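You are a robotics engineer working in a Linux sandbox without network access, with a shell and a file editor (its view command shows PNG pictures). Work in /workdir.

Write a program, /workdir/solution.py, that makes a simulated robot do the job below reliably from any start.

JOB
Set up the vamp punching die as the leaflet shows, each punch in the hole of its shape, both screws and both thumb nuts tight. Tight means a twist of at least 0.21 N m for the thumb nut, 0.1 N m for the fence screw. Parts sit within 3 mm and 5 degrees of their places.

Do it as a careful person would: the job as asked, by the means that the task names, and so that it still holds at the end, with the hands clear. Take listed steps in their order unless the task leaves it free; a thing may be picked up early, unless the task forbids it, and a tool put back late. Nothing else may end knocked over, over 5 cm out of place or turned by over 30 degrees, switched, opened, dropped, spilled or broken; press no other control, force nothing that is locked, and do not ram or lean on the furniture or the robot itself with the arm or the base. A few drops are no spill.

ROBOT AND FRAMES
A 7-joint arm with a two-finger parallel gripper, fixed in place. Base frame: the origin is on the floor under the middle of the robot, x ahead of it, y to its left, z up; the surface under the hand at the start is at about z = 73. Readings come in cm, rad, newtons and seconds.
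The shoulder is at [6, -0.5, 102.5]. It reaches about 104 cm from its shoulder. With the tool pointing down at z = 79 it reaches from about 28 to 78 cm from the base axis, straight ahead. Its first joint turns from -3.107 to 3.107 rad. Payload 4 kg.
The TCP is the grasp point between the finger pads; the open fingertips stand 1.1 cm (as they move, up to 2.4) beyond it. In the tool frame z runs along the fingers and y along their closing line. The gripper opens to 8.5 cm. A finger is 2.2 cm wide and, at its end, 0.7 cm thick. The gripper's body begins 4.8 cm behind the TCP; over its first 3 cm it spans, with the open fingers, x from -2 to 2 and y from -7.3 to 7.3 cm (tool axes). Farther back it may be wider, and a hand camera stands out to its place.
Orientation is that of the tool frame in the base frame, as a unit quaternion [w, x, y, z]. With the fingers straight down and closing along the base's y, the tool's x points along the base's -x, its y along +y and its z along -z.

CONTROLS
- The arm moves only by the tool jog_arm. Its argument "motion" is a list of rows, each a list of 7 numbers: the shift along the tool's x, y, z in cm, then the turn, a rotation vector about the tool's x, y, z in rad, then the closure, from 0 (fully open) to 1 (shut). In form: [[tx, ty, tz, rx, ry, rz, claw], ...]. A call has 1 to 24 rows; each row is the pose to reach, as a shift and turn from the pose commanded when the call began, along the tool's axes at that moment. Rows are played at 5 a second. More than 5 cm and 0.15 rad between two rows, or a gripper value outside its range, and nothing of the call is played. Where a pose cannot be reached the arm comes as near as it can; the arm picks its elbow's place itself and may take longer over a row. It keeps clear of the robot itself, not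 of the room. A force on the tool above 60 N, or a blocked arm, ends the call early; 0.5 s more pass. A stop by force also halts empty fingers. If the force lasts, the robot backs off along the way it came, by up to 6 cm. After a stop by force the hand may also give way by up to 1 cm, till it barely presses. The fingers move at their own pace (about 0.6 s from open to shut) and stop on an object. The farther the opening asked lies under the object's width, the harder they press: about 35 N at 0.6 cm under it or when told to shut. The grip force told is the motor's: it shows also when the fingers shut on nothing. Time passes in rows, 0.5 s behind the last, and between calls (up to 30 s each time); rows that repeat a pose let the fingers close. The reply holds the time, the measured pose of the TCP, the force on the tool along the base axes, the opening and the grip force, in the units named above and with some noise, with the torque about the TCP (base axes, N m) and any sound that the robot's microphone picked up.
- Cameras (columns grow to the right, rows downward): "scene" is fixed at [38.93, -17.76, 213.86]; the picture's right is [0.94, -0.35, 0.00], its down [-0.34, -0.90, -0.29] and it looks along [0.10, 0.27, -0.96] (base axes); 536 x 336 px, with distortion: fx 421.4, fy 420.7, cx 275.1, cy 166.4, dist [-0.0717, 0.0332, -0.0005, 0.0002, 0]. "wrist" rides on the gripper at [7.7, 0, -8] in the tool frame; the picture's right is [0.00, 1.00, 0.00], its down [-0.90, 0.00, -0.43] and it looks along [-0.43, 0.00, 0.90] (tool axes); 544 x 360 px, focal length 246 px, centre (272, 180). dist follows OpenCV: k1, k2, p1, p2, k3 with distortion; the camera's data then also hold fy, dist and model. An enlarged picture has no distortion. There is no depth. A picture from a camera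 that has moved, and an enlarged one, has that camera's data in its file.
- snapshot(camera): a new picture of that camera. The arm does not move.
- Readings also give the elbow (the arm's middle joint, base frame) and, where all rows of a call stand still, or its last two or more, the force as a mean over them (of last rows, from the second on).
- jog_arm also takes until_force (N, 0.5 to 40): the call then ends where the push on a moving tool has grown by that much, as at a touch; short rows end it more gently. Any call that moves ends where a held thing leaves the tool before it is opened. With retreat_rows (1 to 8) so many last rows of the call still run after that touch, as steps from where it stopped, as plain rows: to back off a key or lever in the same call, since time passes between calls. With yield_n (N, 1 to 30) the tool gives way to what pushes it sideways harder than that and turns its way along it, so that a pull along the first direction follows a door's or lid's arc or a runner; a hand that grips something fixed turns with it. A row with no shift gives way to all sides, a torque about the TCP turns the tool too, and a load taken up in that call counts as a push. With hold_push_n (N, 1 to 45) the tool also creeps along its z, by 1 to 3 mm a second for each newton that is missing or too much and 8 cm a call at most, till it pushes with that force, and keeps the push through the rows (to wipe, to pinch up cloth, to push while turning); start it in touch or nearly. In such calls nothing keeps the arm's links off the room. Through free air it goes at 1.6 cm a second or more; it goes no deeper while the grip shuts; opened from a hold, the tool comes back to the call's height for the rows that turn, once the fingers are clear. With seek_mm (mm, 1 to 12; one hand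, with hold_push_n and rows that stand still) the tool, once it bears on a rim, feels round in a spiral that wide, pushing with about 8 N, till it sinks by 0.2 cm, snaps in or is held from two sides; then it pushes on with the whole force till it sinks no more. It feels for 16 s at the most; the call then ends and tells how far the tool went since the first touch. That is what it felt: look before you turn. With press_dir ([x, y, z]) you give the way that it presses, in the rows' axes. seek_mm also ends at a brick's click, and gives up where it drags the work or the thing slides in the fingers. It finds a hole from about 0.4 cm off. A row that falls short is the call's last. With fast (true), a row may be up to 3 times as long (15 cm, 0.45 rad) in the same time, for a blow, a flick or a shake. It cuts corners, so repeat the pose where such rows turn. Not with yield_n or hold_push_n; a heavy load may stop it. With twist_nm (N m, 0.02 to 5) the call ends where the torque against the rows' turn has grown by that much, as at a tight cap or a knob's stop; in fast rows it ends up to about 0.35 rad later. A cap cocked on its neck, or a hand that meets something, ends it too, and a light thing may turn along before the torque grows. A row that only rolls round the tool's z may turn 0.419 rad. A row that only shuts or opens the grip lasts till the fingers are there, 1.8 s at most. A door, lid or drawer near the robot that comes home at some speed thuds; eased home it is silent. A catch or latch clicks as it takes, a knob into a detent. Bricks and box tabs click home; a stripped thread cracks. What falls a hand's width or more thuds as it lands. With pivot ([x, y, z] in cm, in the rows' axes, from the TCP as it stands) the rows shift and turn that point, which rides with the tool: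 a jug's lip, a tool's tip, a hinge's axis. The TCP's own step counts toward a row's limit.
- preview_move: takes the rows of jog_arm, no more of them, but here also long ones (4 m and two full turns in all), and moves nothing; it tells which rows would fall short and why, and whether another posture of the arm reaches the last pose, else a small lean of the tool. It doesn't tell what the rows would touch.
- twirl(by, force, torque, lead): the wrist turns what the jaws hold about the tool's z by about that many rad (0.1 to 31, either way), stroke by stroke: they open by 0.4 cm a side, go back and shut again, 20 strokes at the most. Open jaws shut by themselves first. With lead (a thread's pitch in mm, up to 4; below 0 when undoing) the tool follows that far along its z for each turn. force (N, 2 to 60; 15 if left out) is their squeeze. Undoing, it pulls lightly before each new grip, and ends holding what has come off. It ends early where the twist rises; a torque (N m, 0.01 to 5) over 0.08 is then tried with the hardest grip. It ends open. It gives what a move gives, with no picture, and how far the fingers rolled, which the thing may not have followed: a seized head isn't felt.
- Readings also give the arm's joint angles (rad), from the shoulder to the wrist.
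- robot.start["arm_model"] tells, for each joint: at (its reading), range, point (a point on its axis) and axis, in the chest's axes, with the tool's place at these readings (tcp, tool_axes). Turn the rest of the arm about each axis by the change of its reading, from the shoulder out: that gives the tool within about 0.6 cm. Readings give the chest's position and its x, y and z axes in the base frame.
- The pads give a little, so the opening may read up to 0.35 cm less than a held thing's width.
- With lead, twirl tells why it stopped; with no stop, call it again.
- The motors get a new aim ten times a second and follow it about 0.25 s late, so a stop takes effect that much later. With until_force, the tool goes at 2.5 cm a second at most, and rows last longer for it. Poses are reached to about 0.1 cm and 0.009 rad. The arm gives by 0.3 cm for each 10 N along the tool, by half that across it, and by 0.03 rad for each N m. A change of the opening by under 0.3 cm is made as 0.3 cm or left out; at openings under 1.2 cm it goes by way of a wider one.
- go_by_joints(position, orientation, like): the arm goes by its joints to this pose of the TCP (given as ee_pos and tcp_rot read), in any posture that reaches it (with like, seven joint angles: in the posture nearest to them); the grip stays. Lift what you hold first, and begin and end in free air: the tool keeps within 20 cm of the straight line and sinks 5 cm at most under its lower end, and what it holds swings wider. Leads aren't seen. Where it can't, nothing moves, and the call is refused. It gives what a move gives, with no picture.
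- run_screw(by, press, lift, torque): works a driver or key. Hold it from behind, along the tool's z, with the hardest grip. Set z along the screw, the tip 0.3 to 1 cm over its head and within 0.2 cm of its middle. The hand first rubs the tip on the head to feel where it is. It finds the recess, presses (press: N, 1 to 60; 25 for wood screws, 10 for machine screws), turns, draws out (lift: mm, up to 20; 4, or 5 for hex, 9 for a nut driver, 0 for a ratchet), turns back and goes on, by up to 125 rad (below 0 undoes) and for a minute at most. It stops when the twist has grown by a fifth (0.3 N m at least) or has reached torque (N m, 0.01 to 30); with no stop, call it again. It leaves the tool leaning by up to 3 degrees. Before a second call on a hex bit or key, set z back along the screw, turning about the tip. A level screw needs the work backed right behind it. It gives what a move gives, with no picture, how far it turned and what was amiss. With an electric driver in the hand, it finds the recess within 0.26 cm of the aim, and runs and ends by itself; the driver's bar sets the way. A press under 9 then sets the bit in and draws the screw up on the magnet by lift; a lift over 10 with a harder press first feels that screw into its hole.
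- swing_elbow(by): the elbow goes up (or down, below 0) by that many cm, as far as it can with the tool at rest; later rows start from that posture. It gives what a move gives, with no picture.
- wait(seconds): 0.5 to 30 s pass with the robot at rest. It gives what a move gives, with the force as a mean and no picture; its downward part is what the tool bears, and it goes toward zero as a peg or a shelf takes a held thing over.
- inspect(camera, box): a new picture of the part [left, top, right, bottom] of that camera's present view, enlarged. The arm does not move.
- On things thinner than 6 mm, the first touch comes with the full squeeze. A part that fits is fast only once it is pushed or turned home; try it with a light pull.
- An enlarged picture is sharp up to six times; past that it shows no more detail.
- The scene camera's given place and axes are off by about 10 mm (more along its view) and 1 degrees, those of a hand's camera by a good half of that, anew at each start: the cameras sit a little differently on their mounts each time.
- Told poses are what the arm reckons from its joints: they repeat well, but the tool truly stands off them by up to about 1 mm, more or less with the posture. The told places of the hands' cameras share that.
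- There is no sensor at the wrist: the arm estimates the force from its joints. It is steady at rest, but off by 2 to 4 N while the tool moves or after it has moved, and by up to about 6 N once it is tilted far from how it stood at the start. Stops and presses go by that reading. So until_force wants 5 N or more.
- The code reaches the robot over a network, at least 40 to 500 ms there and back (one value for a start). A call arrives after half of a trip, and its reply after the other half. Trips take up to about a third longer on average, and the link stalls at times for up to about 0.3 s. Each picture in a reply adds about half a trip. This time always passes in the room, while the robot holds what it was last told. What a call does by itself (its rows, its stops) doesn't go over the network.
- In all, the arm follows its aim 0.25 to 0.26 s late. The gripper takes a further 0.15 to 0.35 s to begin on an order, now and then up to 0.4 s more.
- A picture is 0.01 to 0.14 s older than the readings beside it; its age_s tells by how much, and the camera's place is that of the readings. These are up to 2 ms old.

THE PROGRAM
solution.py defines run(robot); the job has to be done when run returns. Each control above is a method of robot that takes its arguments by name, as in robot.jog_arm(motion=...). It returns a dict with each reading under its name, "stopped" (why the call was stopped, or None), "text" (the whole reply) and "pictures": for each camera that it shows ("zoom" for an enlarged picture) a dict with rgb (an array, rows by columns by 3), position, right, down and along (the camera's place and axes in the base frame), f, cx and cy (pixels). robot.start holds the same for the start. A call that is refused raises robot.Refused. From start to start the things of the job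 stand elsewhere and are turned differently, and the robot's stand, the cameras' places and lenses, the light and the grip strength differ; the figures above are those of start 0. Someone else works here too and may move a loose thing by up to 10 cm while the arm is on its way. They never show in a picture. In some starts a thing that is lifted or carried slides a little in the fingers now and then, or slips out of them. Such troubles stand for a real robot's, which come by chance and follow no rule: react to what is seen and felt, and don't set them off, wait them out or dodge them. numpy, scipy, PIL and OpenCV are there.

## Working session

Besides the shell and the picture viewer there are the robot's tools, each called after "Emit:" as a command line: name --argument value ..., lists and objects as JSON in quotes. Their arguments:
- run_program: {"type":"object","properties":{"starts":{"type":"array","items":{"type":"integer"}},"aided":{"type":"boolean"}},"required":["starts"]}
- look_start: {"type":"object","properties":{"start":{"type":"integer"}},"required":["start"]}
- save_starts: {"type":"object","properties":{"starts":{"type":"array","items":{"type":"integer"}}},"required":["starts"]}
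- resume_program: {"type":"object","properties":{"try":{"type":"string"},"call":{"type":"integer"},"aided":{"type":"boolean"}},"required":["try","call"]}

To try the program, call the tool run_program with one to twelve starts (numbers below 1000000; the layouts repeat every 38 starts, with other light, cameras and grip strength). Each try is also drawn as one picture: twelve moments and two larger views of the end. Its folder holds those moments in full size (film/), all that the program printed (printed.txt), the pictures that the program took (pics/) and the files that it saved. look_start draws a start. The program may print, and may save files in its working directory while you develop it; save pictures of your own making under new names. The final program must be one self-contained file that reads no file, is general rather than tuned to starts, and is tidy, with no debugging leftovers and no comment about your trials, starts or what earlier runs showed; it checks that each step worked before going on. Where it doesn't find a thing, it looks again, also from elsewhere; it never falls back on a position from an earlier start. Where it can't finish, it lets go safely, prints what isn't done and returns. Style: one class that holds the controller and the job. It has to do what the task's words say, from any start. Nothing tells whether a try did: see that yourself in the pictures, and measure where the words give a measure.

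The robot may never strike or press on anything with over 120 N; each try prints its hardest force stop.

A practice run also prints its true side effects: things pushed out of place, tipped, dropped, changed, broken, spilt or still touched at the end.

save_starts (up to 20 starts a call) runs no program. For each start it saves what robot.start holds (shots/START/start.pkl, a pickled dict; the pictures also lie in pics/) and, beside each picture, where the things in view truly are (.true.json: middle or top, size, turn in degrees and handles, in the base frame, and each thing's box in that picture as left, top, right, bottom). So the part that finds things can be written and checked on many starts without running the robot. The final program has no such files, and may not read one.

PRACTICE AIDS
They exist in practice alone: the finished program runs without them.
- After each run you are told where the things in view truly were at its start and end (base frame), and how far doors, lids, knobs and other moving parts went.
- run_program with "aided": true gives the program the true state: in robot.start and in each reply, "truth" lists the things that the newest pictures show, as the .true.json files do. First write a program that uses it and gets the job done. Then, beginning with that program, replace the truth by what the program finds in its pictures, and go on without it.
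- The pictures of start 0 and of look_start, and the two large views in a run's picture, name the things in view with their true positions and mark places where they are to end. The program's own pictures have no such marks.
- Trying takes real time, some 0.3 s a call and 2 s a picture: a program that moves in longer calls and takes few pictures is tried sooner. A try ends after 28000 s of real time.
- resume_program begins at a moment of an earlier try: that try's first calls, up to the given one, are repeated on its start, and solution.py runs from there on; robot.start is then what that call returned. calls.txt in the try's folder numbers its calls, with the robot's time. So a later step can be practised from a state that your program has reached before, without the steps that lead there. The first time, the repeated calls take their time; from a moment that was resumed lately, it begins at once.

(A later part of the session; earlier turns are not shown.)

```bash
cd /workdir; sed -n 292,340p src/e_class.py; cat src/c_1parts.py src/c_search.py
```

```text
                thing.place = place @ inv(old) @ thing.place
        fence, screws = self.steps[0], [step for step in self.steps if step.sort is SCREW]
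        if self.is_seated(fence) and not any(step.tight for step in screws):
            support, fence.thing.place = track(amid(views, self.bodies(fence.thing)), FENCE, fence.thing.place)
            self.note('fence', round(support, 2), self.where(fence.thing.place))
            if not any(step.turned for step in screws):
                fence.thing.seated = support > FENCE.sure and self.sits(fence.thing, fence, leeway=1.7)

    def survey(self, wanted):
        """Looks over the whole board from three sides, each time from other places, and finds what is on it."""
        columns = (-28, 0, 28) if self.surveys % 3 < 2 else (-42, -14, 14, 42)
        way = (-1) ** self.surveys
        self.surveys += 1
        views = []
        for column, (forward, sideways), row in product(columns, ((14, -19), (-15, 0), (14, 19)), (7, -15.5)):
            tile = self.board @ pose((column, row, 1))
            lean = tile[:3, :3] @ deg([way * forward + 0.6 * (row + 5), sideways - 0.4 * column, 0])
            self.travel(self.viewpoint(tile[:3, 3], yaw_of(tile[:, 1]), 37, lean))
            views.append(self.photo(carry(tile, np.c_[diamond(1) * (24, 17.5), np.zeros(4)]), 0.4))
        if self.surveys > 1:
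            views += [view for turn in (45, 135) for view in self.look_at_die(turn)[0]]
            self.follow_die(views)
        self.find_things(views, wanted)

    def find_things(self, views, wanted):
        """Finds anew all that is not yet seated. Parts of the wanted sort are sought in their seats, too."""
        self.things = [thing for thing in self.things if thing.seated]
        area, extent = self.board @ pose((-54, -27, 0)), (108, 46)
        edges_at = lru_cache(lambda height: plan_edges(views, area @ pose(Z * height), extent, 0.3))
        for sort in FLAT_SORTS + SMALL_SORTS:
            count = sort.count - sum(thing.sort is sort for thing in self.things)
            if not count:
                continue
            seen = amid(views, self.bodies() + [self.backdrop] + [(FLOOR, self.board)] * (sort is SCREW))
            if sort.colour:
                fits = find_small(seen, sort, count, area, extent, self.footing())
            else:
                fits = find_flat(seen, edges_at, sort, self.footing())
            if sort is wanted:
                seats = [self.seat(step) for step in self.steps if step.sort is sort and not self.is_seated(step)]
                fits = distinct(sort, fits + [find_seated(seen, sort, seat) for seat in seats])
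            self.note('found', sort.name, np.array([support for support, _ in fits]))
            spare = 2 * (sum(support > sort.sure for support, _ in fits) < count)
            for support, place in fits[:count + spare]:
                gaps = [norm(carry(thing.place, thing.sort.body.middle) - carry(place, sort.body.middle))
                        for thing in self.things]
                if support > 0.75 * sort.sure and min(gaps) > 0.9:
                    trusted = count > 0 and support > sort.sure
                    self.things.append(Record(sort=sort, place=place, seated=False, trusted=trusted))


# ---------------------------------------------------------------- the die's parts

def kind(name, *prisms, count=1, turns=0, flips=False, colour=None, lying=90, sure=0.38, drop=0.0, give=0.0,
         play=None, thread=None):
    """A sort of thing, best held by its first prism. It looks the same after 1/turns of a turn (0: any turn).

    Small parts have a colour and lie at an angle (degrees) when they fall over. From a support of sure on, a match
    in the pictures is trusted. A part is let go by drop over its seat, and a grip squashes it by give. It counts as
    seated within its play (cm, degrees). A thread has a lead (mm), a length to go and the torque to reach.
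    """
    body = shape(*prisms, spacing=0.14 if colour else 0.3, colour=colour, painted=len(prisms) if thread else 1)
    outline, bottom, top = prisms[0][:3]
    balance = np.average([corners.mean(0) for corners in body.corners], axis=0,
                         weights=[cv2.contourArea(np.float32(prism[0])) * (prism[2] - prism[1]) for prism in prisms])
    return Record(name=name, body=body, bulk=body, count=count, turns=turns, flips=flips, colour=colour, drop=drop,
                  give=give, thread=thread, sure=sure, lying=deg(lying), prisms=prisms, outline=outline,
                  grip=(bottom, top), balance=balance, play=play or (0.3, 4.5 if colour else 1.5),
                  spot=body.middle if colour == 'grey' else Z * (bottom + top) / 2)


def both(outline, x, y=0):
    return [outline + (-x, y), outline + (x, y)]


def punch(name, shank, head, count, turns, colour, drop=0.6):
    return kind(name, (head, 2.3, 3.7), (shank, 0.25, 2.3), (shank * 0.6, 0, 0.25),
                count=count, turns=turns, colour=colour, drop=drop)


POST_HOLES = both(disc(1.1), 8.4)
BASE = kind('base', (oblong(20.4, 10, rounding=0.58), 0, 1.6, *both(disc(0.58), 4.5, -3.7)),
            *[(post, 1.6, 6.6) for post in both(disc(1), 8.4, 1.5)],
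            *[(thread, 6.6, 8.55) for thread in both(disc(0.8), 8.4, 1.5)],
            *[(dowel, 1.6, 2.3) for dowel in both(disc(0.5), 5.9, 1.5)], turns=1, sure=0.23)
FENCE = kind('fence', (oblong(12.4, 1.8, rounding=0.2), 0, 1, *both(disc(0.68), 4.5)), turns=2, play=(0.13, 1))
PAD = kind('pad', (oblong(13.8, 4.6, rounding=0.4), 0, 1, *both(disc(0.7), 5.9)), turns=2)
GUIDE = kind('guide plate', (oblong(19.8, 5.6, rounding=0.5), 0, 1, *POST_HOLES, *both(disc(0.9), 4.6, 1.3),
                             *both(diamond(0.8), 1.5, 1.3), *both(oblong(1.3, 0.6), 3.1, -1.3), disc(1.2, 0, -1.3)),
             turns=1)
STRIKE = kind('strike plate', (oblong(19.8, 4.4, rounding=0.5), 0, 0.8, *POST_HOLES), (disc(2.6), 0.8, 2.4), turns=2)
SCREW = kind('screw', (disc(1.1), 1.77, 2.1), (disc(0.56), 0.1, 1.77), (disc(0.35), 0, 0.1),
             (disc(0.85), 2.1, 2.22, disc(0.58)), count=2, colour='grey', lying=82, drop=0.5, play=(0.5, 21),
             thread=Record(lead=1, length=0.57, torque=0.17))
SPRING = kind('spring', (disc(2.4), 0, 2.4, disc(1.1)), count=2, flips=True, colour='red', drop=0.1, give=0.5)
BUSH = kind('bush', (disc(1.9), 0, 1.4, disc(1.1)), count=2, flips=True, colour='bronze', drop=0.1)
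NUT = kind('thumb nut', (disc(3), 0.5, 1.6, disc(0.8)), (disc(1.8), 0, 0.5),
           count=2, colour='black', drop=-0.1, play=(0.3, 8), thread=Record(lead=1.25, length=0.72, torque=0.32))
LARGE = punch('large punch', disc(1.1), disc(1.7), 1, 0, 'red')
SLOT = punch('slot punch', oblong(1.2, 0.5), oblong(1.7, 1.2), 2, 2, 'blue', drop=1)
DIAMOND = punch('diamond punch', oblong(0.7, 0.7), oblong(1.2, 1.2), 2, 4, 'green')
ROUND = punch('round punch', disc(0.8), disc(1.4), 2, 0, 'gold')
RACK = kind('rack', (oblong(18.4, 8.4, rounding=0.4), 0, 1.2, disc(0.9, -4.8, 2.5), diamond(0.8, 0, 2.5),
                     oblong(1.3, 0.6, 4.8, 2.5), oblong(1.3, 0.6, -7.2, -2.5), disc(1.2, -2.4, -2.5),
                     disc(0.9, 2.4, -2.5), diamond(0.8, 7.2, -2.5)), turns=1)
BLOCK = kind('screw block', (oblong(8, 2.65, rounding=0.3), 0, 1.2, *both(disc(0.6), 2.2)), turns=2)
DRIVER = kind('screwdriver', (oblong(10.4, 3.1, -4.45, rounding=1.1), 1.1, 1.5), (oblong(10, 0.6, 5.75), 1.1, 1.5),
              turns=1, sure=0.25)
DRIVER.bulk = shape((oblong(11.2, 3.7, -4.45), 0, 3.4), (oblong(10.5, 1, 5.75), 0, 2), spacing=99)
BOARD = shape((oblong(88.8, 38.8, 0, -4), -0.9, 0), (oblong(88.8, 1.5, 0, 14.65), 0, 1.2), spacing=1)
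FLOOR = shape((oblong(130, 9, 0, -29.7), -1, -0.9), spacing=99)
LEAFLET = shape((oblong(41.8, 30.4, 0, 15.2), -0.1, 0), spacing=1)
STAND = shape((oblong(43, 32, 0, 15.2), -3, 0.5), spacing=99)
BACKDROP = shape(*[(oblong(90, 20, 0, 28 + 2.3 * step), 0, 4 + 4 * step) for step in range(7)], spacing=99)
FLAT_SORTS = GUIDE, RACK, STRIKE, PAD, FENCE, BLOCK, DRIVER
SMALL_SORTS = SPRING, LARGE, SLOT, DIAMOND, ROUND, BUSH, NUT, SCREW


def pair(sort, x, y, z, angle=0):
    return [(sort, pose((side * x, y, z), Z * angle)) for side in (-1, 1)]


LEAFLET_STEPS = [
    (FENCE, pose((0, -3.7, 1.6))), *pair(SCREW, 4.5, -3.7, 1.43), (PAD, pose((0, 1.5, 1.6))),
    *pair(SPRING, 8.4, 1.5, 1.6), (GUIDE, pose((0, 1.5, 4))), *pair(DIAMOND, 1.5, 2.8, 2.7, np.pi / 4),
    *pair(SLOT, 3.1, 0.2, 2.7), (LARGE, pose((0, 0.2, 2.7))), *pair(ROUND, 4.6, 2.8, 2.7),
    *pair(BUSH, 8.4, 1.5, 5), (STRIKE, pose((0, 1.5, 6.4))), *pair(NUT, 8.4, 1.5, 7.92)]
PART_NAMES = [sort.name for sort, _ in LEAFLET_STEPS]


# ---------------------------------------------------------------- heights

CELL = 0.1


def relief(middle, bodies):
    """A map of how high the bodies (body, place) stand over each cell round the middle, a point on the board."""
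    corner, heights = middle[:2] - 55, np.full((1100, 1100), middle[2] - 0.9, np.float32)
    for body, place in bodies:
        for corners, planes in zip(body.corners, body.hulls):
            cells = (carry(place, corners)[:, :2] - corner) / CELL
            window = tuple(slice(*np.clip((low, high + 2), 0, len(heights)).astype(int))
                           for low, high in zip(cells.min(0), cells.max(0)))
            x, y = (axis * CELL + start for axis, start in zip(np.ogrid[window], corner))
            top, bottom = np.inf, -np.inf
            for a, b, c, d in planes @ inv(place):
                level = -(a * x + b * y + d) / (c if abs(c) > 1e-4 else 1e-4)
                top, bottom = (np.minimum(top, level), bottom) if c >= -1e-4 else (top, np.maximum(bottom, level))
            heights[window] = np.maximum(heights[window], np.where(top >= bottom, top, 0))
    return Record(corner=corner, heights=heights, level=middle[2])


def widened(ground, margin):
    """The map with everything on it grown sideways by the margin, or shrunk if that is below zero."""
    size = 2 * round(abs(margin) / CELL) + 1
    grow = cv2.dilate if margin > 0 else cv2.erode
    return changed(ground, heights=grow(ground.heights, cv2.getStructuringElement(cv2.MORPH_ELLIPSE, (size, size))))


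def height_at(ground, points):
    cells = ((points[..., :2] - ground.corner) / CELL + 0.5).astype(int).clip(0, len(ground.heights) - 1)
    return ground.heights[cells[..., 0], cells[..., 1]]


def sunk(ground, points):
    """How far the deepest of the points lies under the map's surface."""
    return (height_at(ground, points) - points[..., 2]).max(-1)


# ---------------------------------------------------------------- recognising parts

def attitudes(sort, tilts):
    """Ways that a part may be turned, with its axis at these angles from upright."""
    result = []
    for tilt in tilts:
        steps = 32 if np.sin(tilt) < 0.1 else 4 if np.sin(tilt) > 0.98 else 16
        spins = circle_of(steps)[:steps // sort.turns] if sort.turns else [0]
        result += [pose(turn=Z * heading) @ pose(turn=Y * tilt) @ pose(turn=Z * spin)
                   for heading in circle_of(max(1, round(24 * np.sin(tilt)))) for spin in spins]
    return result


def unrest(sort, place, ground):
    """How far (cm) a thing at this place is from resting on the ground: afloat, sunk in or off its balance."""
    points = carry(place, sort.body.points)
    depth = sunk(ground, points)
    beside = height_at(ground, points + 0.25 * np.array([X, Y, -X, -Y, 0 * Z])[:, None]).max(0)
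    touching = np.float32(points[points[:, 2] + depth < beside + 0.2, :2])
    inside = cv2.pointPolygonTest(cv2.convexHull(touching), carry(place, sort.balance)[:2], True)
    return max(0, abs(depth) - 0.25) + max(0, -inside - 0.2)


def recognise(views, sort, spot, ground):
    """The support and the pose of a small part that rests on the ground near the spot."""
    views = cut_outs(views, spot, 5)
    tilts = [0, 82, 90, 180]
    if np.ptp(height_at(ground, spot + grid_of(0.5, 2.5, 2.5, 0))) > 0.3:
        tilts += [20, 40, 60, 110]
    places = [pose(spot) @ turn @ pose(-sort.spot) for turn in attitudes(sort, deg(tilts))]
    shifts = np.tile(grid_of(0.16, 0.8, 0.8, 0), (len(places), 1, 1))
    for place, shift in zip(places, shifts):
        shift[:, 2] = sunk(ground, carry(place, sort.body.points[::3]) + shift[:, None])
    scores = slide(views, sort.body, places, shifts, 0.11)
    places = [nudged(place, shift[score.argmax()]) for place, shift, score in zip(places, shifts, scores)]
    scores = scores.max(1) - [0.3 * unrest(sort, place, ground) for place in places]
    fits = []
    for i in np.argsort(-scores)[:5]:
        support, place = refine(views, sort.body, places[i], (0.3, 0.3, 0.1, 0.1, 0.1, 0.2), (0.25, 0.18, 0.12, 0.08))
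        fits.append((support * min(1, 0.2 + 0.4 * len(views)) - 0.25 * unrest(sort, place, ground), place))
    return best_of(fits)


def find_small(views, sort, count, area, extent, ground):
    """Likely (support, pose) of small parts of a sort over an area; it goes on till count of them are sure."""
    found = []
    width = np.ptp(sort.outline[:, 0])
    for spot in spots(views, area, extent, np.arange(-0.3, 10, 0.7), sort.colour, width)[:count + 9]:
        sure = [carry(place, sort.spot) for support, place in found if support > sort.sure]
        if len(sure) >= count + (sort is SCREW):
            break
        if all(norm(other[:2] - spot[:2]) > width / 2 for other in sure):
            found = distinct(sort, found + [recognise(views, sort, spot, ground)])
    return found


def distinct(sort, fits):
    """The fits, best first, less those that are at the place of a better one."""
    kept = []
    for support, place in sorted(fits, key=lambda fit: -fit[0]):
        if all(norm(carry(place, sort.body.middle) - carry(other, sort.body.middle)) > 1.25 for _, other in kept):
            kept.append((support, place))
    return kept


def find_flat(views, edges_at, sort, ground):
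    """The support and the pose of a flat thing, given the edges at each height. It may lie askew on something."""
    fits = []
    for rise in (0, 0.7, 1.4, 2.2, 3.2, 4.5)[:1 if sort is DRIVER else None]:
        places = outline_matches(edges_at(1 + rise), sort)
        if not rise:
            places = [place for place in places if abs(sunk(ground, carry(place, [sort.balance * (1, 1, 0)]))) < 0.7]
        for place in places[:10 if sort.turns == 1 else 6]:
            seeing = [view for view in views if len(contour(view, sort.body, inv(view.eye) @ place)[0]) > 20]
            tilt = 0.1 * bool(rise)
            fits.append(refine(seeing, sort.body, place, (0.5, 0.5, 0.3, tilt, tilt, 0.05),
                               (0.6, 0.6, 0.4, 0.3, 0.2, 0.15) if rise else (0.4, 0.3, 0.15)))
        if fits and best_of(fits)[0] > sort.sure + 0.08:
            break
    return sorted(fits, key=lambda fit: -fit[0])[:1]


def find_seated(views, sort, seat):
    """The support and the pose of a part in its seat; a screw or nut may have been turned down from there."""
    depths = np.linspace(0, sort.thread.length, 3) if sort.thread else [0]
    return best_of(refine(views, sort.body, nudged(seat, -Z * depth), (0.2, 0.2, 0.3, 0.05, 0.05, 0.05), (0.3, 0.2, 0.1))
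                   for depth in depths)


def find_base(views, area, extent):
    """The support and the pose of the die's base, which stands somewhere on this area."""
    edges = plan_edges(views, area @ pose(Z * BASE.grip[1]), extent, 0.4)
    return best_of(refine(views, BASE.body, place, (1, 1, 1, 0, 0, 0.05), (0.8, 0.6, 0.4, 0.3, 0.2))
                   for place in outline_matches(edges, BASE)[:12])


def track(views, sort, place):
    """The support and the pose of a flat thing that may have been pushed a little over what it lies on."""
    turned = [nudged(place, turn=Z * angle) for angle in deg(np.arange(-6, 7, 1.5))]
    stayed, pushed = (refine(views, sort.body, guess, (0.3, 0.3, 0, 0, 0, 0.03), (0.25, 0.15, 0.1, 0.06))
                      for guess in (place, best_pose(views, sort.body, turned, grid_of(0.15, 1.5, 1.5, 0), 0.12)))
    return pushed if pushed[0] > stayed[0] + 0.02 else stayed


def locate(views, sort, place, ground):
    """The support and the pose of a thing that is seen closely, about at this place."""
    def fit(guess):
        return refine(views, sort.body, guess, (0.2, 0.2, 0.2, 0.1, 0.1, 0.1), (0.2, 0.12, 0.08, 0.08))

    guesses, shifts = [place], grid_of(0.12, 0.6, 0.6, 0.6)
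    if sort is SCREW and place[2, 2] > 0.9:
        guesses += [pose(place[:3, 3], (*lean, 0)) for angle in deg([6, 12, 17]) for lean in disc(2 * angle, corners=12)]
    fits = [fit(place), fit(best_pose(views, sort.body, guesses, shifts, 0.08, 0.15 * norm(shifts[:, :2], axis=1)))]
    if sort.colour and (best_of(fits)[0] < sort.sure + 0.1 or abs(place[2, 2]) < 0.95):
        area = pose((*carry(place, sort.body.middle)[:2] - 4, ground.level))
        fits += find_small(views, sort, 1, area, (8, 8), ground)[:1]
    support, place = best_of(fits)
    if sort is NUT:
        # Seen from its flat side a nut fits well either way up; its boss, when on top, is never as clear.
        fits = (support, place), fit(place @ pose(2 * sort.spot, X * np.pi))
        support, place = max(fits, key=lambda one: one[0] * (1 + 0.3 * max(0, -one[1][2, 2]))
                             - 0.3 * min(0.3, unrest(sort, one[1], ground)))
    return support, place


def settled(views, sort, place, ground):
    """The pose put quite upright and down on the ground, if it is about so."""
    upward = place[:3, 2] * np.sign(place[2, 2])
    if upward[2] > np.cos(deg(9)) and np.ptp(sort.outline @ place[2, :2]) < 0.3:
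        place = nudged(place @ pose(sort.body.middle), turn=turn_onto(upward, Z)) @ pose(-sort.body.middle)
    depth = sunk(ground, carry(place, sort.body.points))
    place = nudged(place, Z * depth * (abs(depth) < 0.2))
    return refine(views, sort.body, place, (0.1, 0.1, 0, 0, 0, 0.05), (0.1, 0.08))[1]


def find_in_hand(view, sort, expected, pinch, downs):
    """The pose of a held part that may have slid down between the pads, or turned round the pinch.

    Its weight has pulled it along the directions downs. A slide along the line of sight cannot be told.
    """
    sight = unit(carry(expected, sort.spot) - view.eye[:3, 3])
    ways = [unit(down * (1, 0, 1)) for down in downs if norm(np.cross(unit(down * (1, 0, 1)), sight)) > 0.4]
    shifts = np.array([0 * Z] + [way * length for way in ways for length in np.arange(-0.15, 1.3, 0.05)])
    angles = np.zeros(1) if sort.colour else deg(np.arange(-12, 13))
    places = [pose(pinch, Y * angle) @ pose(-pinch) @ expected for angle in angles]
    scores = slide([view], sort.body, places, [shifts] * len(places), 0.07)
    scores -= 0.05 * norm(shifts, axis=1) + 0.1 * abs(angles[:, None])
    unmoved = scores[abs(angles) < deg(1.5)][:, norm(shifts, axis=1) < 0.22].max()
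    angle, shift = np.unravel_index(scores.argmax(), scores.shape)
    return nudged(places[angle], shifts[shift]) if scores.max() > unmoved + 0.04 else expected
```

```bash
cd /workdir; cat src/d_plan.py; cat dev/run_main.py dev/hooks.py dev/sub.py
```

```text
# ---------------------------------------------------------------- choosing grips

def box_skin(x, y, z, step):
    points = np.array(list(product(*[np.linspace(*span, int(np.ptp(span) / step + 1.99)) for span in (x, y, z)])))
    return points[((points == points.min(0)) | (points == points.max(0))).any(1)]


@lru_cache
def hand_points(width, opening):
    """Points of the fingers, and of the rest of the hand, while it closes from the opening to the width."""
    tip, inner, outer = tip_reach(width), width / 2, opening / 2
    finger = np.r_[box_skin((-1.1, 1.1), (inner, outer + 0.7), (tip - 0.55, tip), 0.37),
                   box_skin((-1.1, 1.1), (inner, outer + 1.3), (tip - 2, tip - 0.55), 0.37),
                   box_skin((-1.1, 1.1), (inner, outer + 1.3), (tip - 3.5, tip - 2.4), 0.6)]
    rest = np.r_[box_skin((-1.4, 1.4), (inner + 0.5, outer + 3.4), (tip - 5, tip - 3.5), 1.1),
                 box_skin((-2, 2), (inner + 1, min(outer + 4.3, 7.3)), (tip - 6.5, tip - 5), 1.4),
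                 box_skin((-2, 2), (0, 6.3 + opening / 8.5), (-8, -4.8), 1.5), box_skin((6.5, 9.7), (0, 1.4), (-11.4, -8.3), 1.6),
                 box_skin((4, 7.4), (0, 4.8), (-16.5, -13.5), 1.7), box_skin((-5.5, -3.1), (0, 2), (-12, -8), 2),
                 [(x, y, z) for x, y in disc(9.2, corners=12)[:7] for z in np.arange(-9.5, -36, -2.5)]]
    return [np.r_[half, half * (1, -1, 1)] for half in (finger, rest)]


def holds(sort):
    """Ways to pinch a part: a frame with y along the closing line, the width, the length of touch along z, a cost."""
    result = []
    for number, (outline, bottom, top, *_) in enumerate(sort.prisms[:2 if sort.body.top > 2 and sort.colour else 1]):
        asides = [0, 2, -2, 4, -4] if not sort.colour else [0, 0.3, -0.3] if sort.turns and not number else [0]
        for angle, aside in product(circle_of(4)[:4 // (sort.turns or 4)], asides):
            frame = pose(turn=Z * angle) @ pose((aside, 0, (bottom + top) / 2))
            result.append((frame, np.ptp(outline @ frame[:2, 1]), top - bottom, number + 0.4 * abs(aside)))
    if sort.colour:
        result.append((pose(sort.body.middle, X * sort.lying), sort.body.top, 0.5, 2.2))
    return [hold for hold in result if hold[1] < 7]


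def grips(sort, gap):
    """The hand's attitudes in a part's frame, each with the offsets that put the pads on the part and their costs."""
    result = []
    offsets = grid_of(0.125, 1.25, 0, 1.25)

    def within_pads(points):
        points = points + offsets[:, None] - 0.75 * Z
        return np.minimum(1.1 - abs(points[..., 0]), -points[..., 2])

    for frame, width, length, cost in holds(sort):
        points = carry(inv(frame), sort.body.points)
        wider = points[abs(points[:, 1]) > width / 2 + 0.12]
        for tilt in circle_of(48) if sort.colour else deg([0, 7.5, -7.5, 15, -15]):
            turn = pose(turn=Y * (np.pi + tilt))
            touch = within_pads(np.outer(np.linspace(-0.45, 0.45, 10) * length, turn[2, :3]))
            firm = (touch / 0.35).clip(0, 1).mean(1) * length / min(length, 1.2)
            costs = cost + 2 * (1 - firm).clip(0) + 0.25 * abs(offsets[:, 0]) + 0.1 * abs(offsets[:, 2] + 0.4)
            costs[(firm < 0.4) | (within_pads(wider @ turn[:3, :3]) > -0.15).any(1)] = np.inf
            result += priced(Record(pose=frame @ turn @ pose(-Z * (tip_reach(width) - 0.75)), offsets=-offsets,
                                    width=width, opening=np.ptp(points[:, 1]) + 2 * gap), costs)
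    return result


def priced(grip, costs):
    """A list with the grip at these costs, less the offsets that are ruled out; empty if all are."""
    keep = np.isfinite(costs)
    return [changed(grip, offsets=grip.offsets[keep], costs=costs[keep])] * bool(keep.any())


def axial(options):
    """The grips that hold a part from above and on its axis."""
    return [kept for grip in options if grip.pose[2, 2] < -0.9999
            for kept in priced(grip, np.where(grip.offsets[:, 0] == 0, grip.costs, np.inf))]


def cheapest(options, works=bool):
    """The best of the grips that works, with its best offset alone; None if there is none."""
    for grip in sorted(options, key=lambda option: option.costs.min()):
        best = grip.costs.argmin()
        grip = changed(grip, pose=grip.pose @ pose(grip.offsets[best]), offsets=np.zeros((1, 3)), costs=grip.costs[[best]])
        if works(grip):
            return grip
    return None


def alike(sort, place):
    """The poses in which the part is just where it is at this place."""
    level = 0 if sort.turns else np.arctan2(place[2, 1], place[2, 0]) * (abs(place[2, 2]) < 0.9999)
    angles = circle_of(sort.turns or 16)
    if not sort.turns and abs(place[2, 2]) < 0.5:
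        angles = np.r_[angles, deg([-8, 8, 172, 188])]
    spins = [place @ pose(turn=Z * (level + angle)) for angle in angles]
    return spins + [spin @ pose(Z * sort.body.top, Y * np.pi) for spin in spins if sort.flips]


def likeness(sort, place, wanted):
    """How far (cm, rad) the part at this place is from the wanted one."""
    gap = norm(carry(place, sort.body.middle) - carry(wanted, sort.body.middle))
    angle = min(norm(turn_of(inv(wanted) @ same)) if sort.turns else np.arccos(min(1, same[:3, 2] @ wanted[:3, 2]))
                for same in alike(sort, place))
    return gap, angle


def surroundings(ground):
    """The map of heights with the margins that the fingers need and like, and those for the hand."""
    return Record(ground=ground, tight=widened(ground, 0.1), roomy=widened(ground, 0.4), wide=widened(ground, 0.7),
                  near=widened(widened(ground, 1.3), 1.3))


def hand_costs(tool, grip, room, slack=0.0):
    """What it costs to bring the hand down to each of the grip's offsets from this pose; infinite where it can't."""
    tilt, roll = np.arccos(min(1, -tool[2, 2] * 0.999999)), abs(tool[2, 1])
    cost = 0.5 * tilt ** 2 + 6 * roll ** 2 if tilt < deg(64) and roll < 0.4 else np.inf
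    if cost < np.inf:
        middle = tool @ pose(grip.offsets.mean(0))
        cost += strain(middle) + 0.5 * strain(nudged(middle, Z * 7))
    if cost == np.inf:
        return np.full(len(grip.offsets), np.inf)
    shifts = (grip.offsets @ tool[:3, :3].T)[:, None]

    def depth(layer, points):
        points = carry(tool, points)
        points = points[height_at(room.near, points + shifts.mean(0)) > points[:, 2] + shifts[..., 2].min() - 1]
        return sunk(layer, points + shifts) if len(points) else np.full(len(shifts), -1)

    fingertips, rest = hand_points(grip.width, grip.opening)
    blocked = (depth(room.tight, fingertips) > slack - 0.07) | (depth(room.wide, rest) > slack - 0.4)
    return np.where(blocked, np.inf, cost + 2 * (depth(room.roomy, fingertips) + 0.22).clip(0, 0.5))


def narrowed(options, sort, place, room):
    """The grips with which the part can be taken from this place or put there, with the cost of that added."""
    poses = alike(sort, place)
    return [kept for grip in options for kept in
            priced(grip, grip.costs + np.min([hand_costs(same @ grip.pose, grip, room) for same in poses], axis=0))]


def tool_for(grip, sort, place, room, slack=0.01):
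    """The best pose of the tool while this one grip has the part at the place; None if there is none."""
    cost, tool = min(((hand_costs(same @ grip.pose, grip, room, slack)[0], same @ grip.pose)
                      for same in alike(sort, place)), key=lambda option: option[0])
    return tool if cost < np.inf else None


def clearance(ground):
    """A map of how far the bare board reaches round each cell."""
    bare = np.uint8(abs(ground.heights - ground.level) < 0.05)
    return changed(ground, heights=cv2.distanceTransform(bare, cv2.DIST_L2, 5) * CELL)


def free_spots(ground):
    """Points on the bare board with room round them, in easy reach; the best first."""
    room = clearance(ground).heights[::5, ::5]
    points = np.indices(room.shape).reshape(2, -1).T * 5 * CELL + ground.corner
    room = room.ravel()
    merit = np.where(room > 2.5, room.clip(0, 7) - 0.15 * abs(norm(points - SHOULDER[:2], axis=1) - 56), -np.inf)
    result = []
    while len(result) < 6 and merit.max() > -np.inf:
        result.append(np.r_[points[merit.argmax()], ground.level])
        merit[norm(points - result[-1][:2], axis=1) < 6] = -np.inf
    return result


def resting_places(sort, origin, ground):
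    """Stops on free spots for a part that comes from the origin, each with its place, its way to rest and a cost."""
    ways = []
    if sort.colour:
        ways += [(heading, sort.lying, 0.3 * sort.flips) for heading in (0, 180, -25, -155, 25, 155, 90, -90)]
    if sort is not SCREW and sort is not SLOT:
        ways += [(heading, 0, 1.5 * (sort.body.top > 3)) for heading in (0, 90, 45, -45)[:4 if sort.turns else 1]]
    if origin[2, 2] < -0.9 and not sort.flips:
        ways.append((0, np.pi, 0.5))
    stops = []
    for (rank, spot), (heading, tilt, cost) in product(enumerate(free_spots(ground)), ways):
        place = pose(spot, Z * (bearing(spot) + deg(heading))) @ pose(turn=X * tilt) @ pose(-sort.body.middle)
        points = carry(place, sort.body.points)
        if height_at(ground, points).max() < ground.level + 0.05:
            stops.append(Record(place=nudged(place, Z * (ground.level - points[:, 2].min())), way=(heading, tilt),
                                cost=cost + 0.08 * rank + 0.01 * norm(spot - origin[:3, 3])))
    return sorted(stops, key=lambda stop: stop.cost)


def leading_on(stops, sort, onward, room):
    """The stops from which one of the onward grips can take the part, with the cost of that added; the best first."""
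    pairs = ((stop, cheapest(narrowed(onward, sort, stop.place, room))) for stop in stops)
    return sorted((changed(stop, cost=stop.cost + grip.costs[0]) for stop, grip in pairs if grip),
                  key=lambda stop: stop.cost)


def leading_to(stops, sort, options, room):
    """The grips that can put the part down at one of the stops, with the cost of the whole way on."""
    best_stops = {stop.way: stop for stop in reversed(stops)}.values()
    found = [changed(grip, costs=grip.costs + stop.cost)
             for stop in best_stops for grip in narrowed(options, sort, stop.place, room)]
    return list({grip.pose.tobytes(): grip for grip in sorted(found, key=lambda grip: -grip.costs.min())}.values())


def choose_grip(sort, place, seat, room, gap):
    """A grip on the part, and where to take it with that: to its seat, or to a stop that leads to a better grip.

    Without a seat the part only has to go to a free spot. Returns two None if it cannot be gripped.
    """
    def plans_for(choices, target, cost):
        grip = cheapest(narrowed(choices, sort, target, room),
                        lambda grip: all(tool_for(grip, sort, end, room) is not None for end in (place, target)))
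        return [(cost + grip.costs[0], grip, target)] if grip else []

    options = grips(sort, gap)
    picks, onward, plans = narrowed(options, sort, place, room), options, []
    if picks and seat is not None:
        onward = narrowed(axial(options) if sort is NUT else options, sort, seat, room)
        plans = plans_for(axial(picks) if sort is NUT else picks, seat, 0)
    if picks and not (plans and plans[0][0] < 2.5):
        stops = resting_places(sort, place, room.wide)
        for _ in range(3):
            useful = leading_on(stops, sort, onward, room)
            plans += islice((plan for stop in useful for plan in plans_for(picks, stop.place, stop.cost)), 6)
            if plans:
                break
            onward = leading_to(useful, sort, options, room)
    return min(plans, key=lambda plan: plan[0], default=(0, None, None))[1:]


def ways_out(sort, place, room):
    """Shifts over the board that give the fingers room beside a part that is hemmed in; the best first."""
    points, space, solid = carry(place, sort.body.points), clearance(room.ground), widened(room.ground, -0.2)
    pinches = np.array([carry(place @ frame, [(x, side * (width / 2 + 0.6), 0) for x in (-0.7, 0, 0.7) for side in (-1, 1)])
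                        for frame, width, *_ in holds(sort) if abs((place @ frame)[2, 1]) < 0.4 or not sort.turns])
    options = []
    for shift in grid_of(0.5, 4, 4, 0):
        swept = points + np.outer(np.linspace(0, 1, 8), shift)[:, None]
        if norm(shift) > 0.9 and sunk(solid, swept).max() < max(0.15, sunk(solid, points) + 0.01):
            free = height_at(space, pinches + shift).min(1).max()
            options.append((min(free, 2) + 0.5 * min(height_at(space, points + shift).min(), 1) - 0.15 * norm(shift), shift))
    return [shift for _, shift in sorted(options, key=lambda option: -option[0])[:12]]


def choose_drag(sort, place, room):
    """The pose of the shut fingers on a part that is hemmed in, and the shift that draws it clear; or two None."""
    if sort.body.top > 2 and abs(place[2, 2]) > 0.7:
        return None, None
    top = np.r_[carry(place, sort.spot)[:2], carry(place, sort.body.corners[0])[:, 2].max()]
    tips, aside, pinches = hand_points(0, 0)[0], grid_of(0.2, 0.6, 0.6, 0), grips(sort, 0.25)
    for shift in ways_out(sort, place, room):
        options = []
        for yaw, lean in product(circle_of(24), deg([0, 12, 25])):
            tool = pose(turn=outward(top, -90) * lean) @ hand(yaw)
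            turned = carry(tool, tips)
            tool[:3, 3] = top - turned[turned[:, 2] < turned[:, 2].min() + 0.05].mean(0)
            fist = Record(width=0, opening=0, offsets=aside @ tool[:3, :3])
            costs = sum(hand_costs(nudged(tool, share * shift), fist, room) for share in (0, 0.5, 1))
            costs = costs + 3 * norm(aside, axis=1) + 4 * lean
            options.append((-costs.min(), nudged(tool, aside[costs.argmin()])))
        merit, tool = best_of(options)
        if merit > -np.inf and narrowed(pinches, sort, nudged(place, shift), room):
            return tool, shift
    return None, None
import traceback
class Run(Dev):
    def install(s, step):
        super().install(step)
        if s.is_seated(step): s.save('i%d' % [i for i, p in enumerate(s.steps) if p is step][0])
    def tighten(s, step):
        super().tighten(step); s.note('TIGHT' if step.tight else 'turned', s.where(step.thing.place)); s.save('t%d' % s.robot.calls)
        if step.turned > 5 and not step.tight: step.tries = 99
    def survey(s, wanted):
        if s.surveys >= 10: raise RuntimeError('too many surveys')
        super().survey(wanted)
    def find_things(s, views, wanted):
        super().find_things(views, wanted); s.note([t.sort.name[:5] + '?' * (not t.trusted) + s.where(t.place) for t in s.things if t.sort is wanted or not t.trusted]); s.save('s%d' % s.surveys)
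    def assemble(s):
        while True:
            try: return super().assemble()
            except Setback as e:
                step = s.open_steps()[0]; s.note('GIVEUP', step.sort.name, e); print('GIVEUP', step.sort.name, e)
                if not step.sort.colour or step.sort is SPRING: raise
                s.steps = [p for p in s.steps if p is not step]
                if s.held: s.set_aside()
def run(robot):
    s = Run(robot)
    try: s.work()
    except Exception: s.note(traceback.format_exc()); print('stopped early')


# ======== development hooks
import pickle, time
np.set_printoptions(precision=3, suppress=True, linewidth=200)
class Spy:
    def __init__(s, robot): s.r = robot; s.calls = 0; s.time = robot.start['time_s']; s.f = open('calls.log', 'w'); s.truth = robot.start.get('truth')
    def __getattr__(s, name):
        a = getattr(s.r, name)
        if name in ('start', 'Refused'): return a
        def call(**kw):
            s.calls += 1
            try: r = a(**kw)
            except s.r.Refused as e: print(s.calls, name, kw, 'REFUSED', e, file=s.f, flush=True); raise
            s.time = r.get('time_s', s.time)
            if name != 'inspect': print(s.calls, name, len(kw.get('motion', [])), {k: v for k, v in kw.items() if k != 'motion'}, r['text'].replace('\n', ' | ')[:900], file=s.f, flush=True)
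            return r
        return call
class Dev(DieSetter):
    def __init__(s, robot):
        s.log = open('log.txt', 'w'); s.shots = []; s.t0 = time.time()
        if 'wrist' not in robot.start.get('pictures', {}): robot.start['pictures'] = robot.snapshot(camera='wrist')['pictures']
        super().__init__(Spy(robot))
    def note(s, *a): print('[%d t%.0f r%.0f c%.0f]' % (s.robot.calls, s.robot.time, time.time() - s.t0, time.process_time()), *a, file=s.log, flush=True)
    def photo(s, *a, **k):
        v = super().photo(*a, **k); v.n = len(s.shots); s.shots.append(0); print('   v%d' % v.n, file=s.log, end='')
        pickle.dump(vars(v), open('v%03d.pkl' % v.n, 'wb')); return v
    def where(s, place, board=False):
        D = inv(s.board if board else s.base.place) @ place
        return '[%.2f %.2f %.2f t%.0f h%.1f]' % (*D[:3, 3], np.degrees(np.arccos(np.clip(D[2, 2], -1, 1))), np.degrees(np.arctan2(D[1, 0], D[0, 0])))
    def save(s, name):
        st = {k: getattr(s, k) for k in ('board', 'correction', 'told_mount', 'goal', 'claw', 'surveys', 'outdated', 'backdrop', 'lens')}
        st['things'] = [{**vars(t), 'sort': t.sort.name} for t in s.things]
        st['steps'] = [dict(tries=p.tries, turned=p.turned, tight=p.tight, thing=next((i for i, t in enumerate(s.things) if t is p.thing), None)) for p in s.steps]
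        pickle.dump(st, open('state_%s.pkl' % name, 'wb')); s.note('STATE', name, 'call', s.robot.calls)
    def load(s, path):
        st = pickle.load(open(path, 'rb')); kinds = {k.name: k for k in FLAT_SORTS + SMALL_SORTS + (BASE,)}
        st['things'] = [Record(**{**t, 'sort': kinds[t['sort']]}) for t in st['things']]
        for p, q in zip(s.steps, st.pop('steps')): vars(p).update(q); p.thing = None if q['thing'] is None else st['things'][q['thing']]
        vars(s).update(st); s.base = s.things[0]; s.chart()
def sub(path,a,b,n=1):
    s=open(path).read(); assert s.count(a)>=1,(path,a); open(path,'w').write(s.replace(a,b) if n==0 else s.replace(a,b,n))
def block(path,start,end,new):
    s=open(path).read(); a=s.index(start); b=s.index(end,a+1) if end else len(s); open(path,'w').write(s[:a]+new+s[b:])
G,V,P,S,A,D,C=('/workdir/src/%s.py'%n for n in 'a_geom b_vision c_1parts c_search d_arm d_plan e_class'.split())
```

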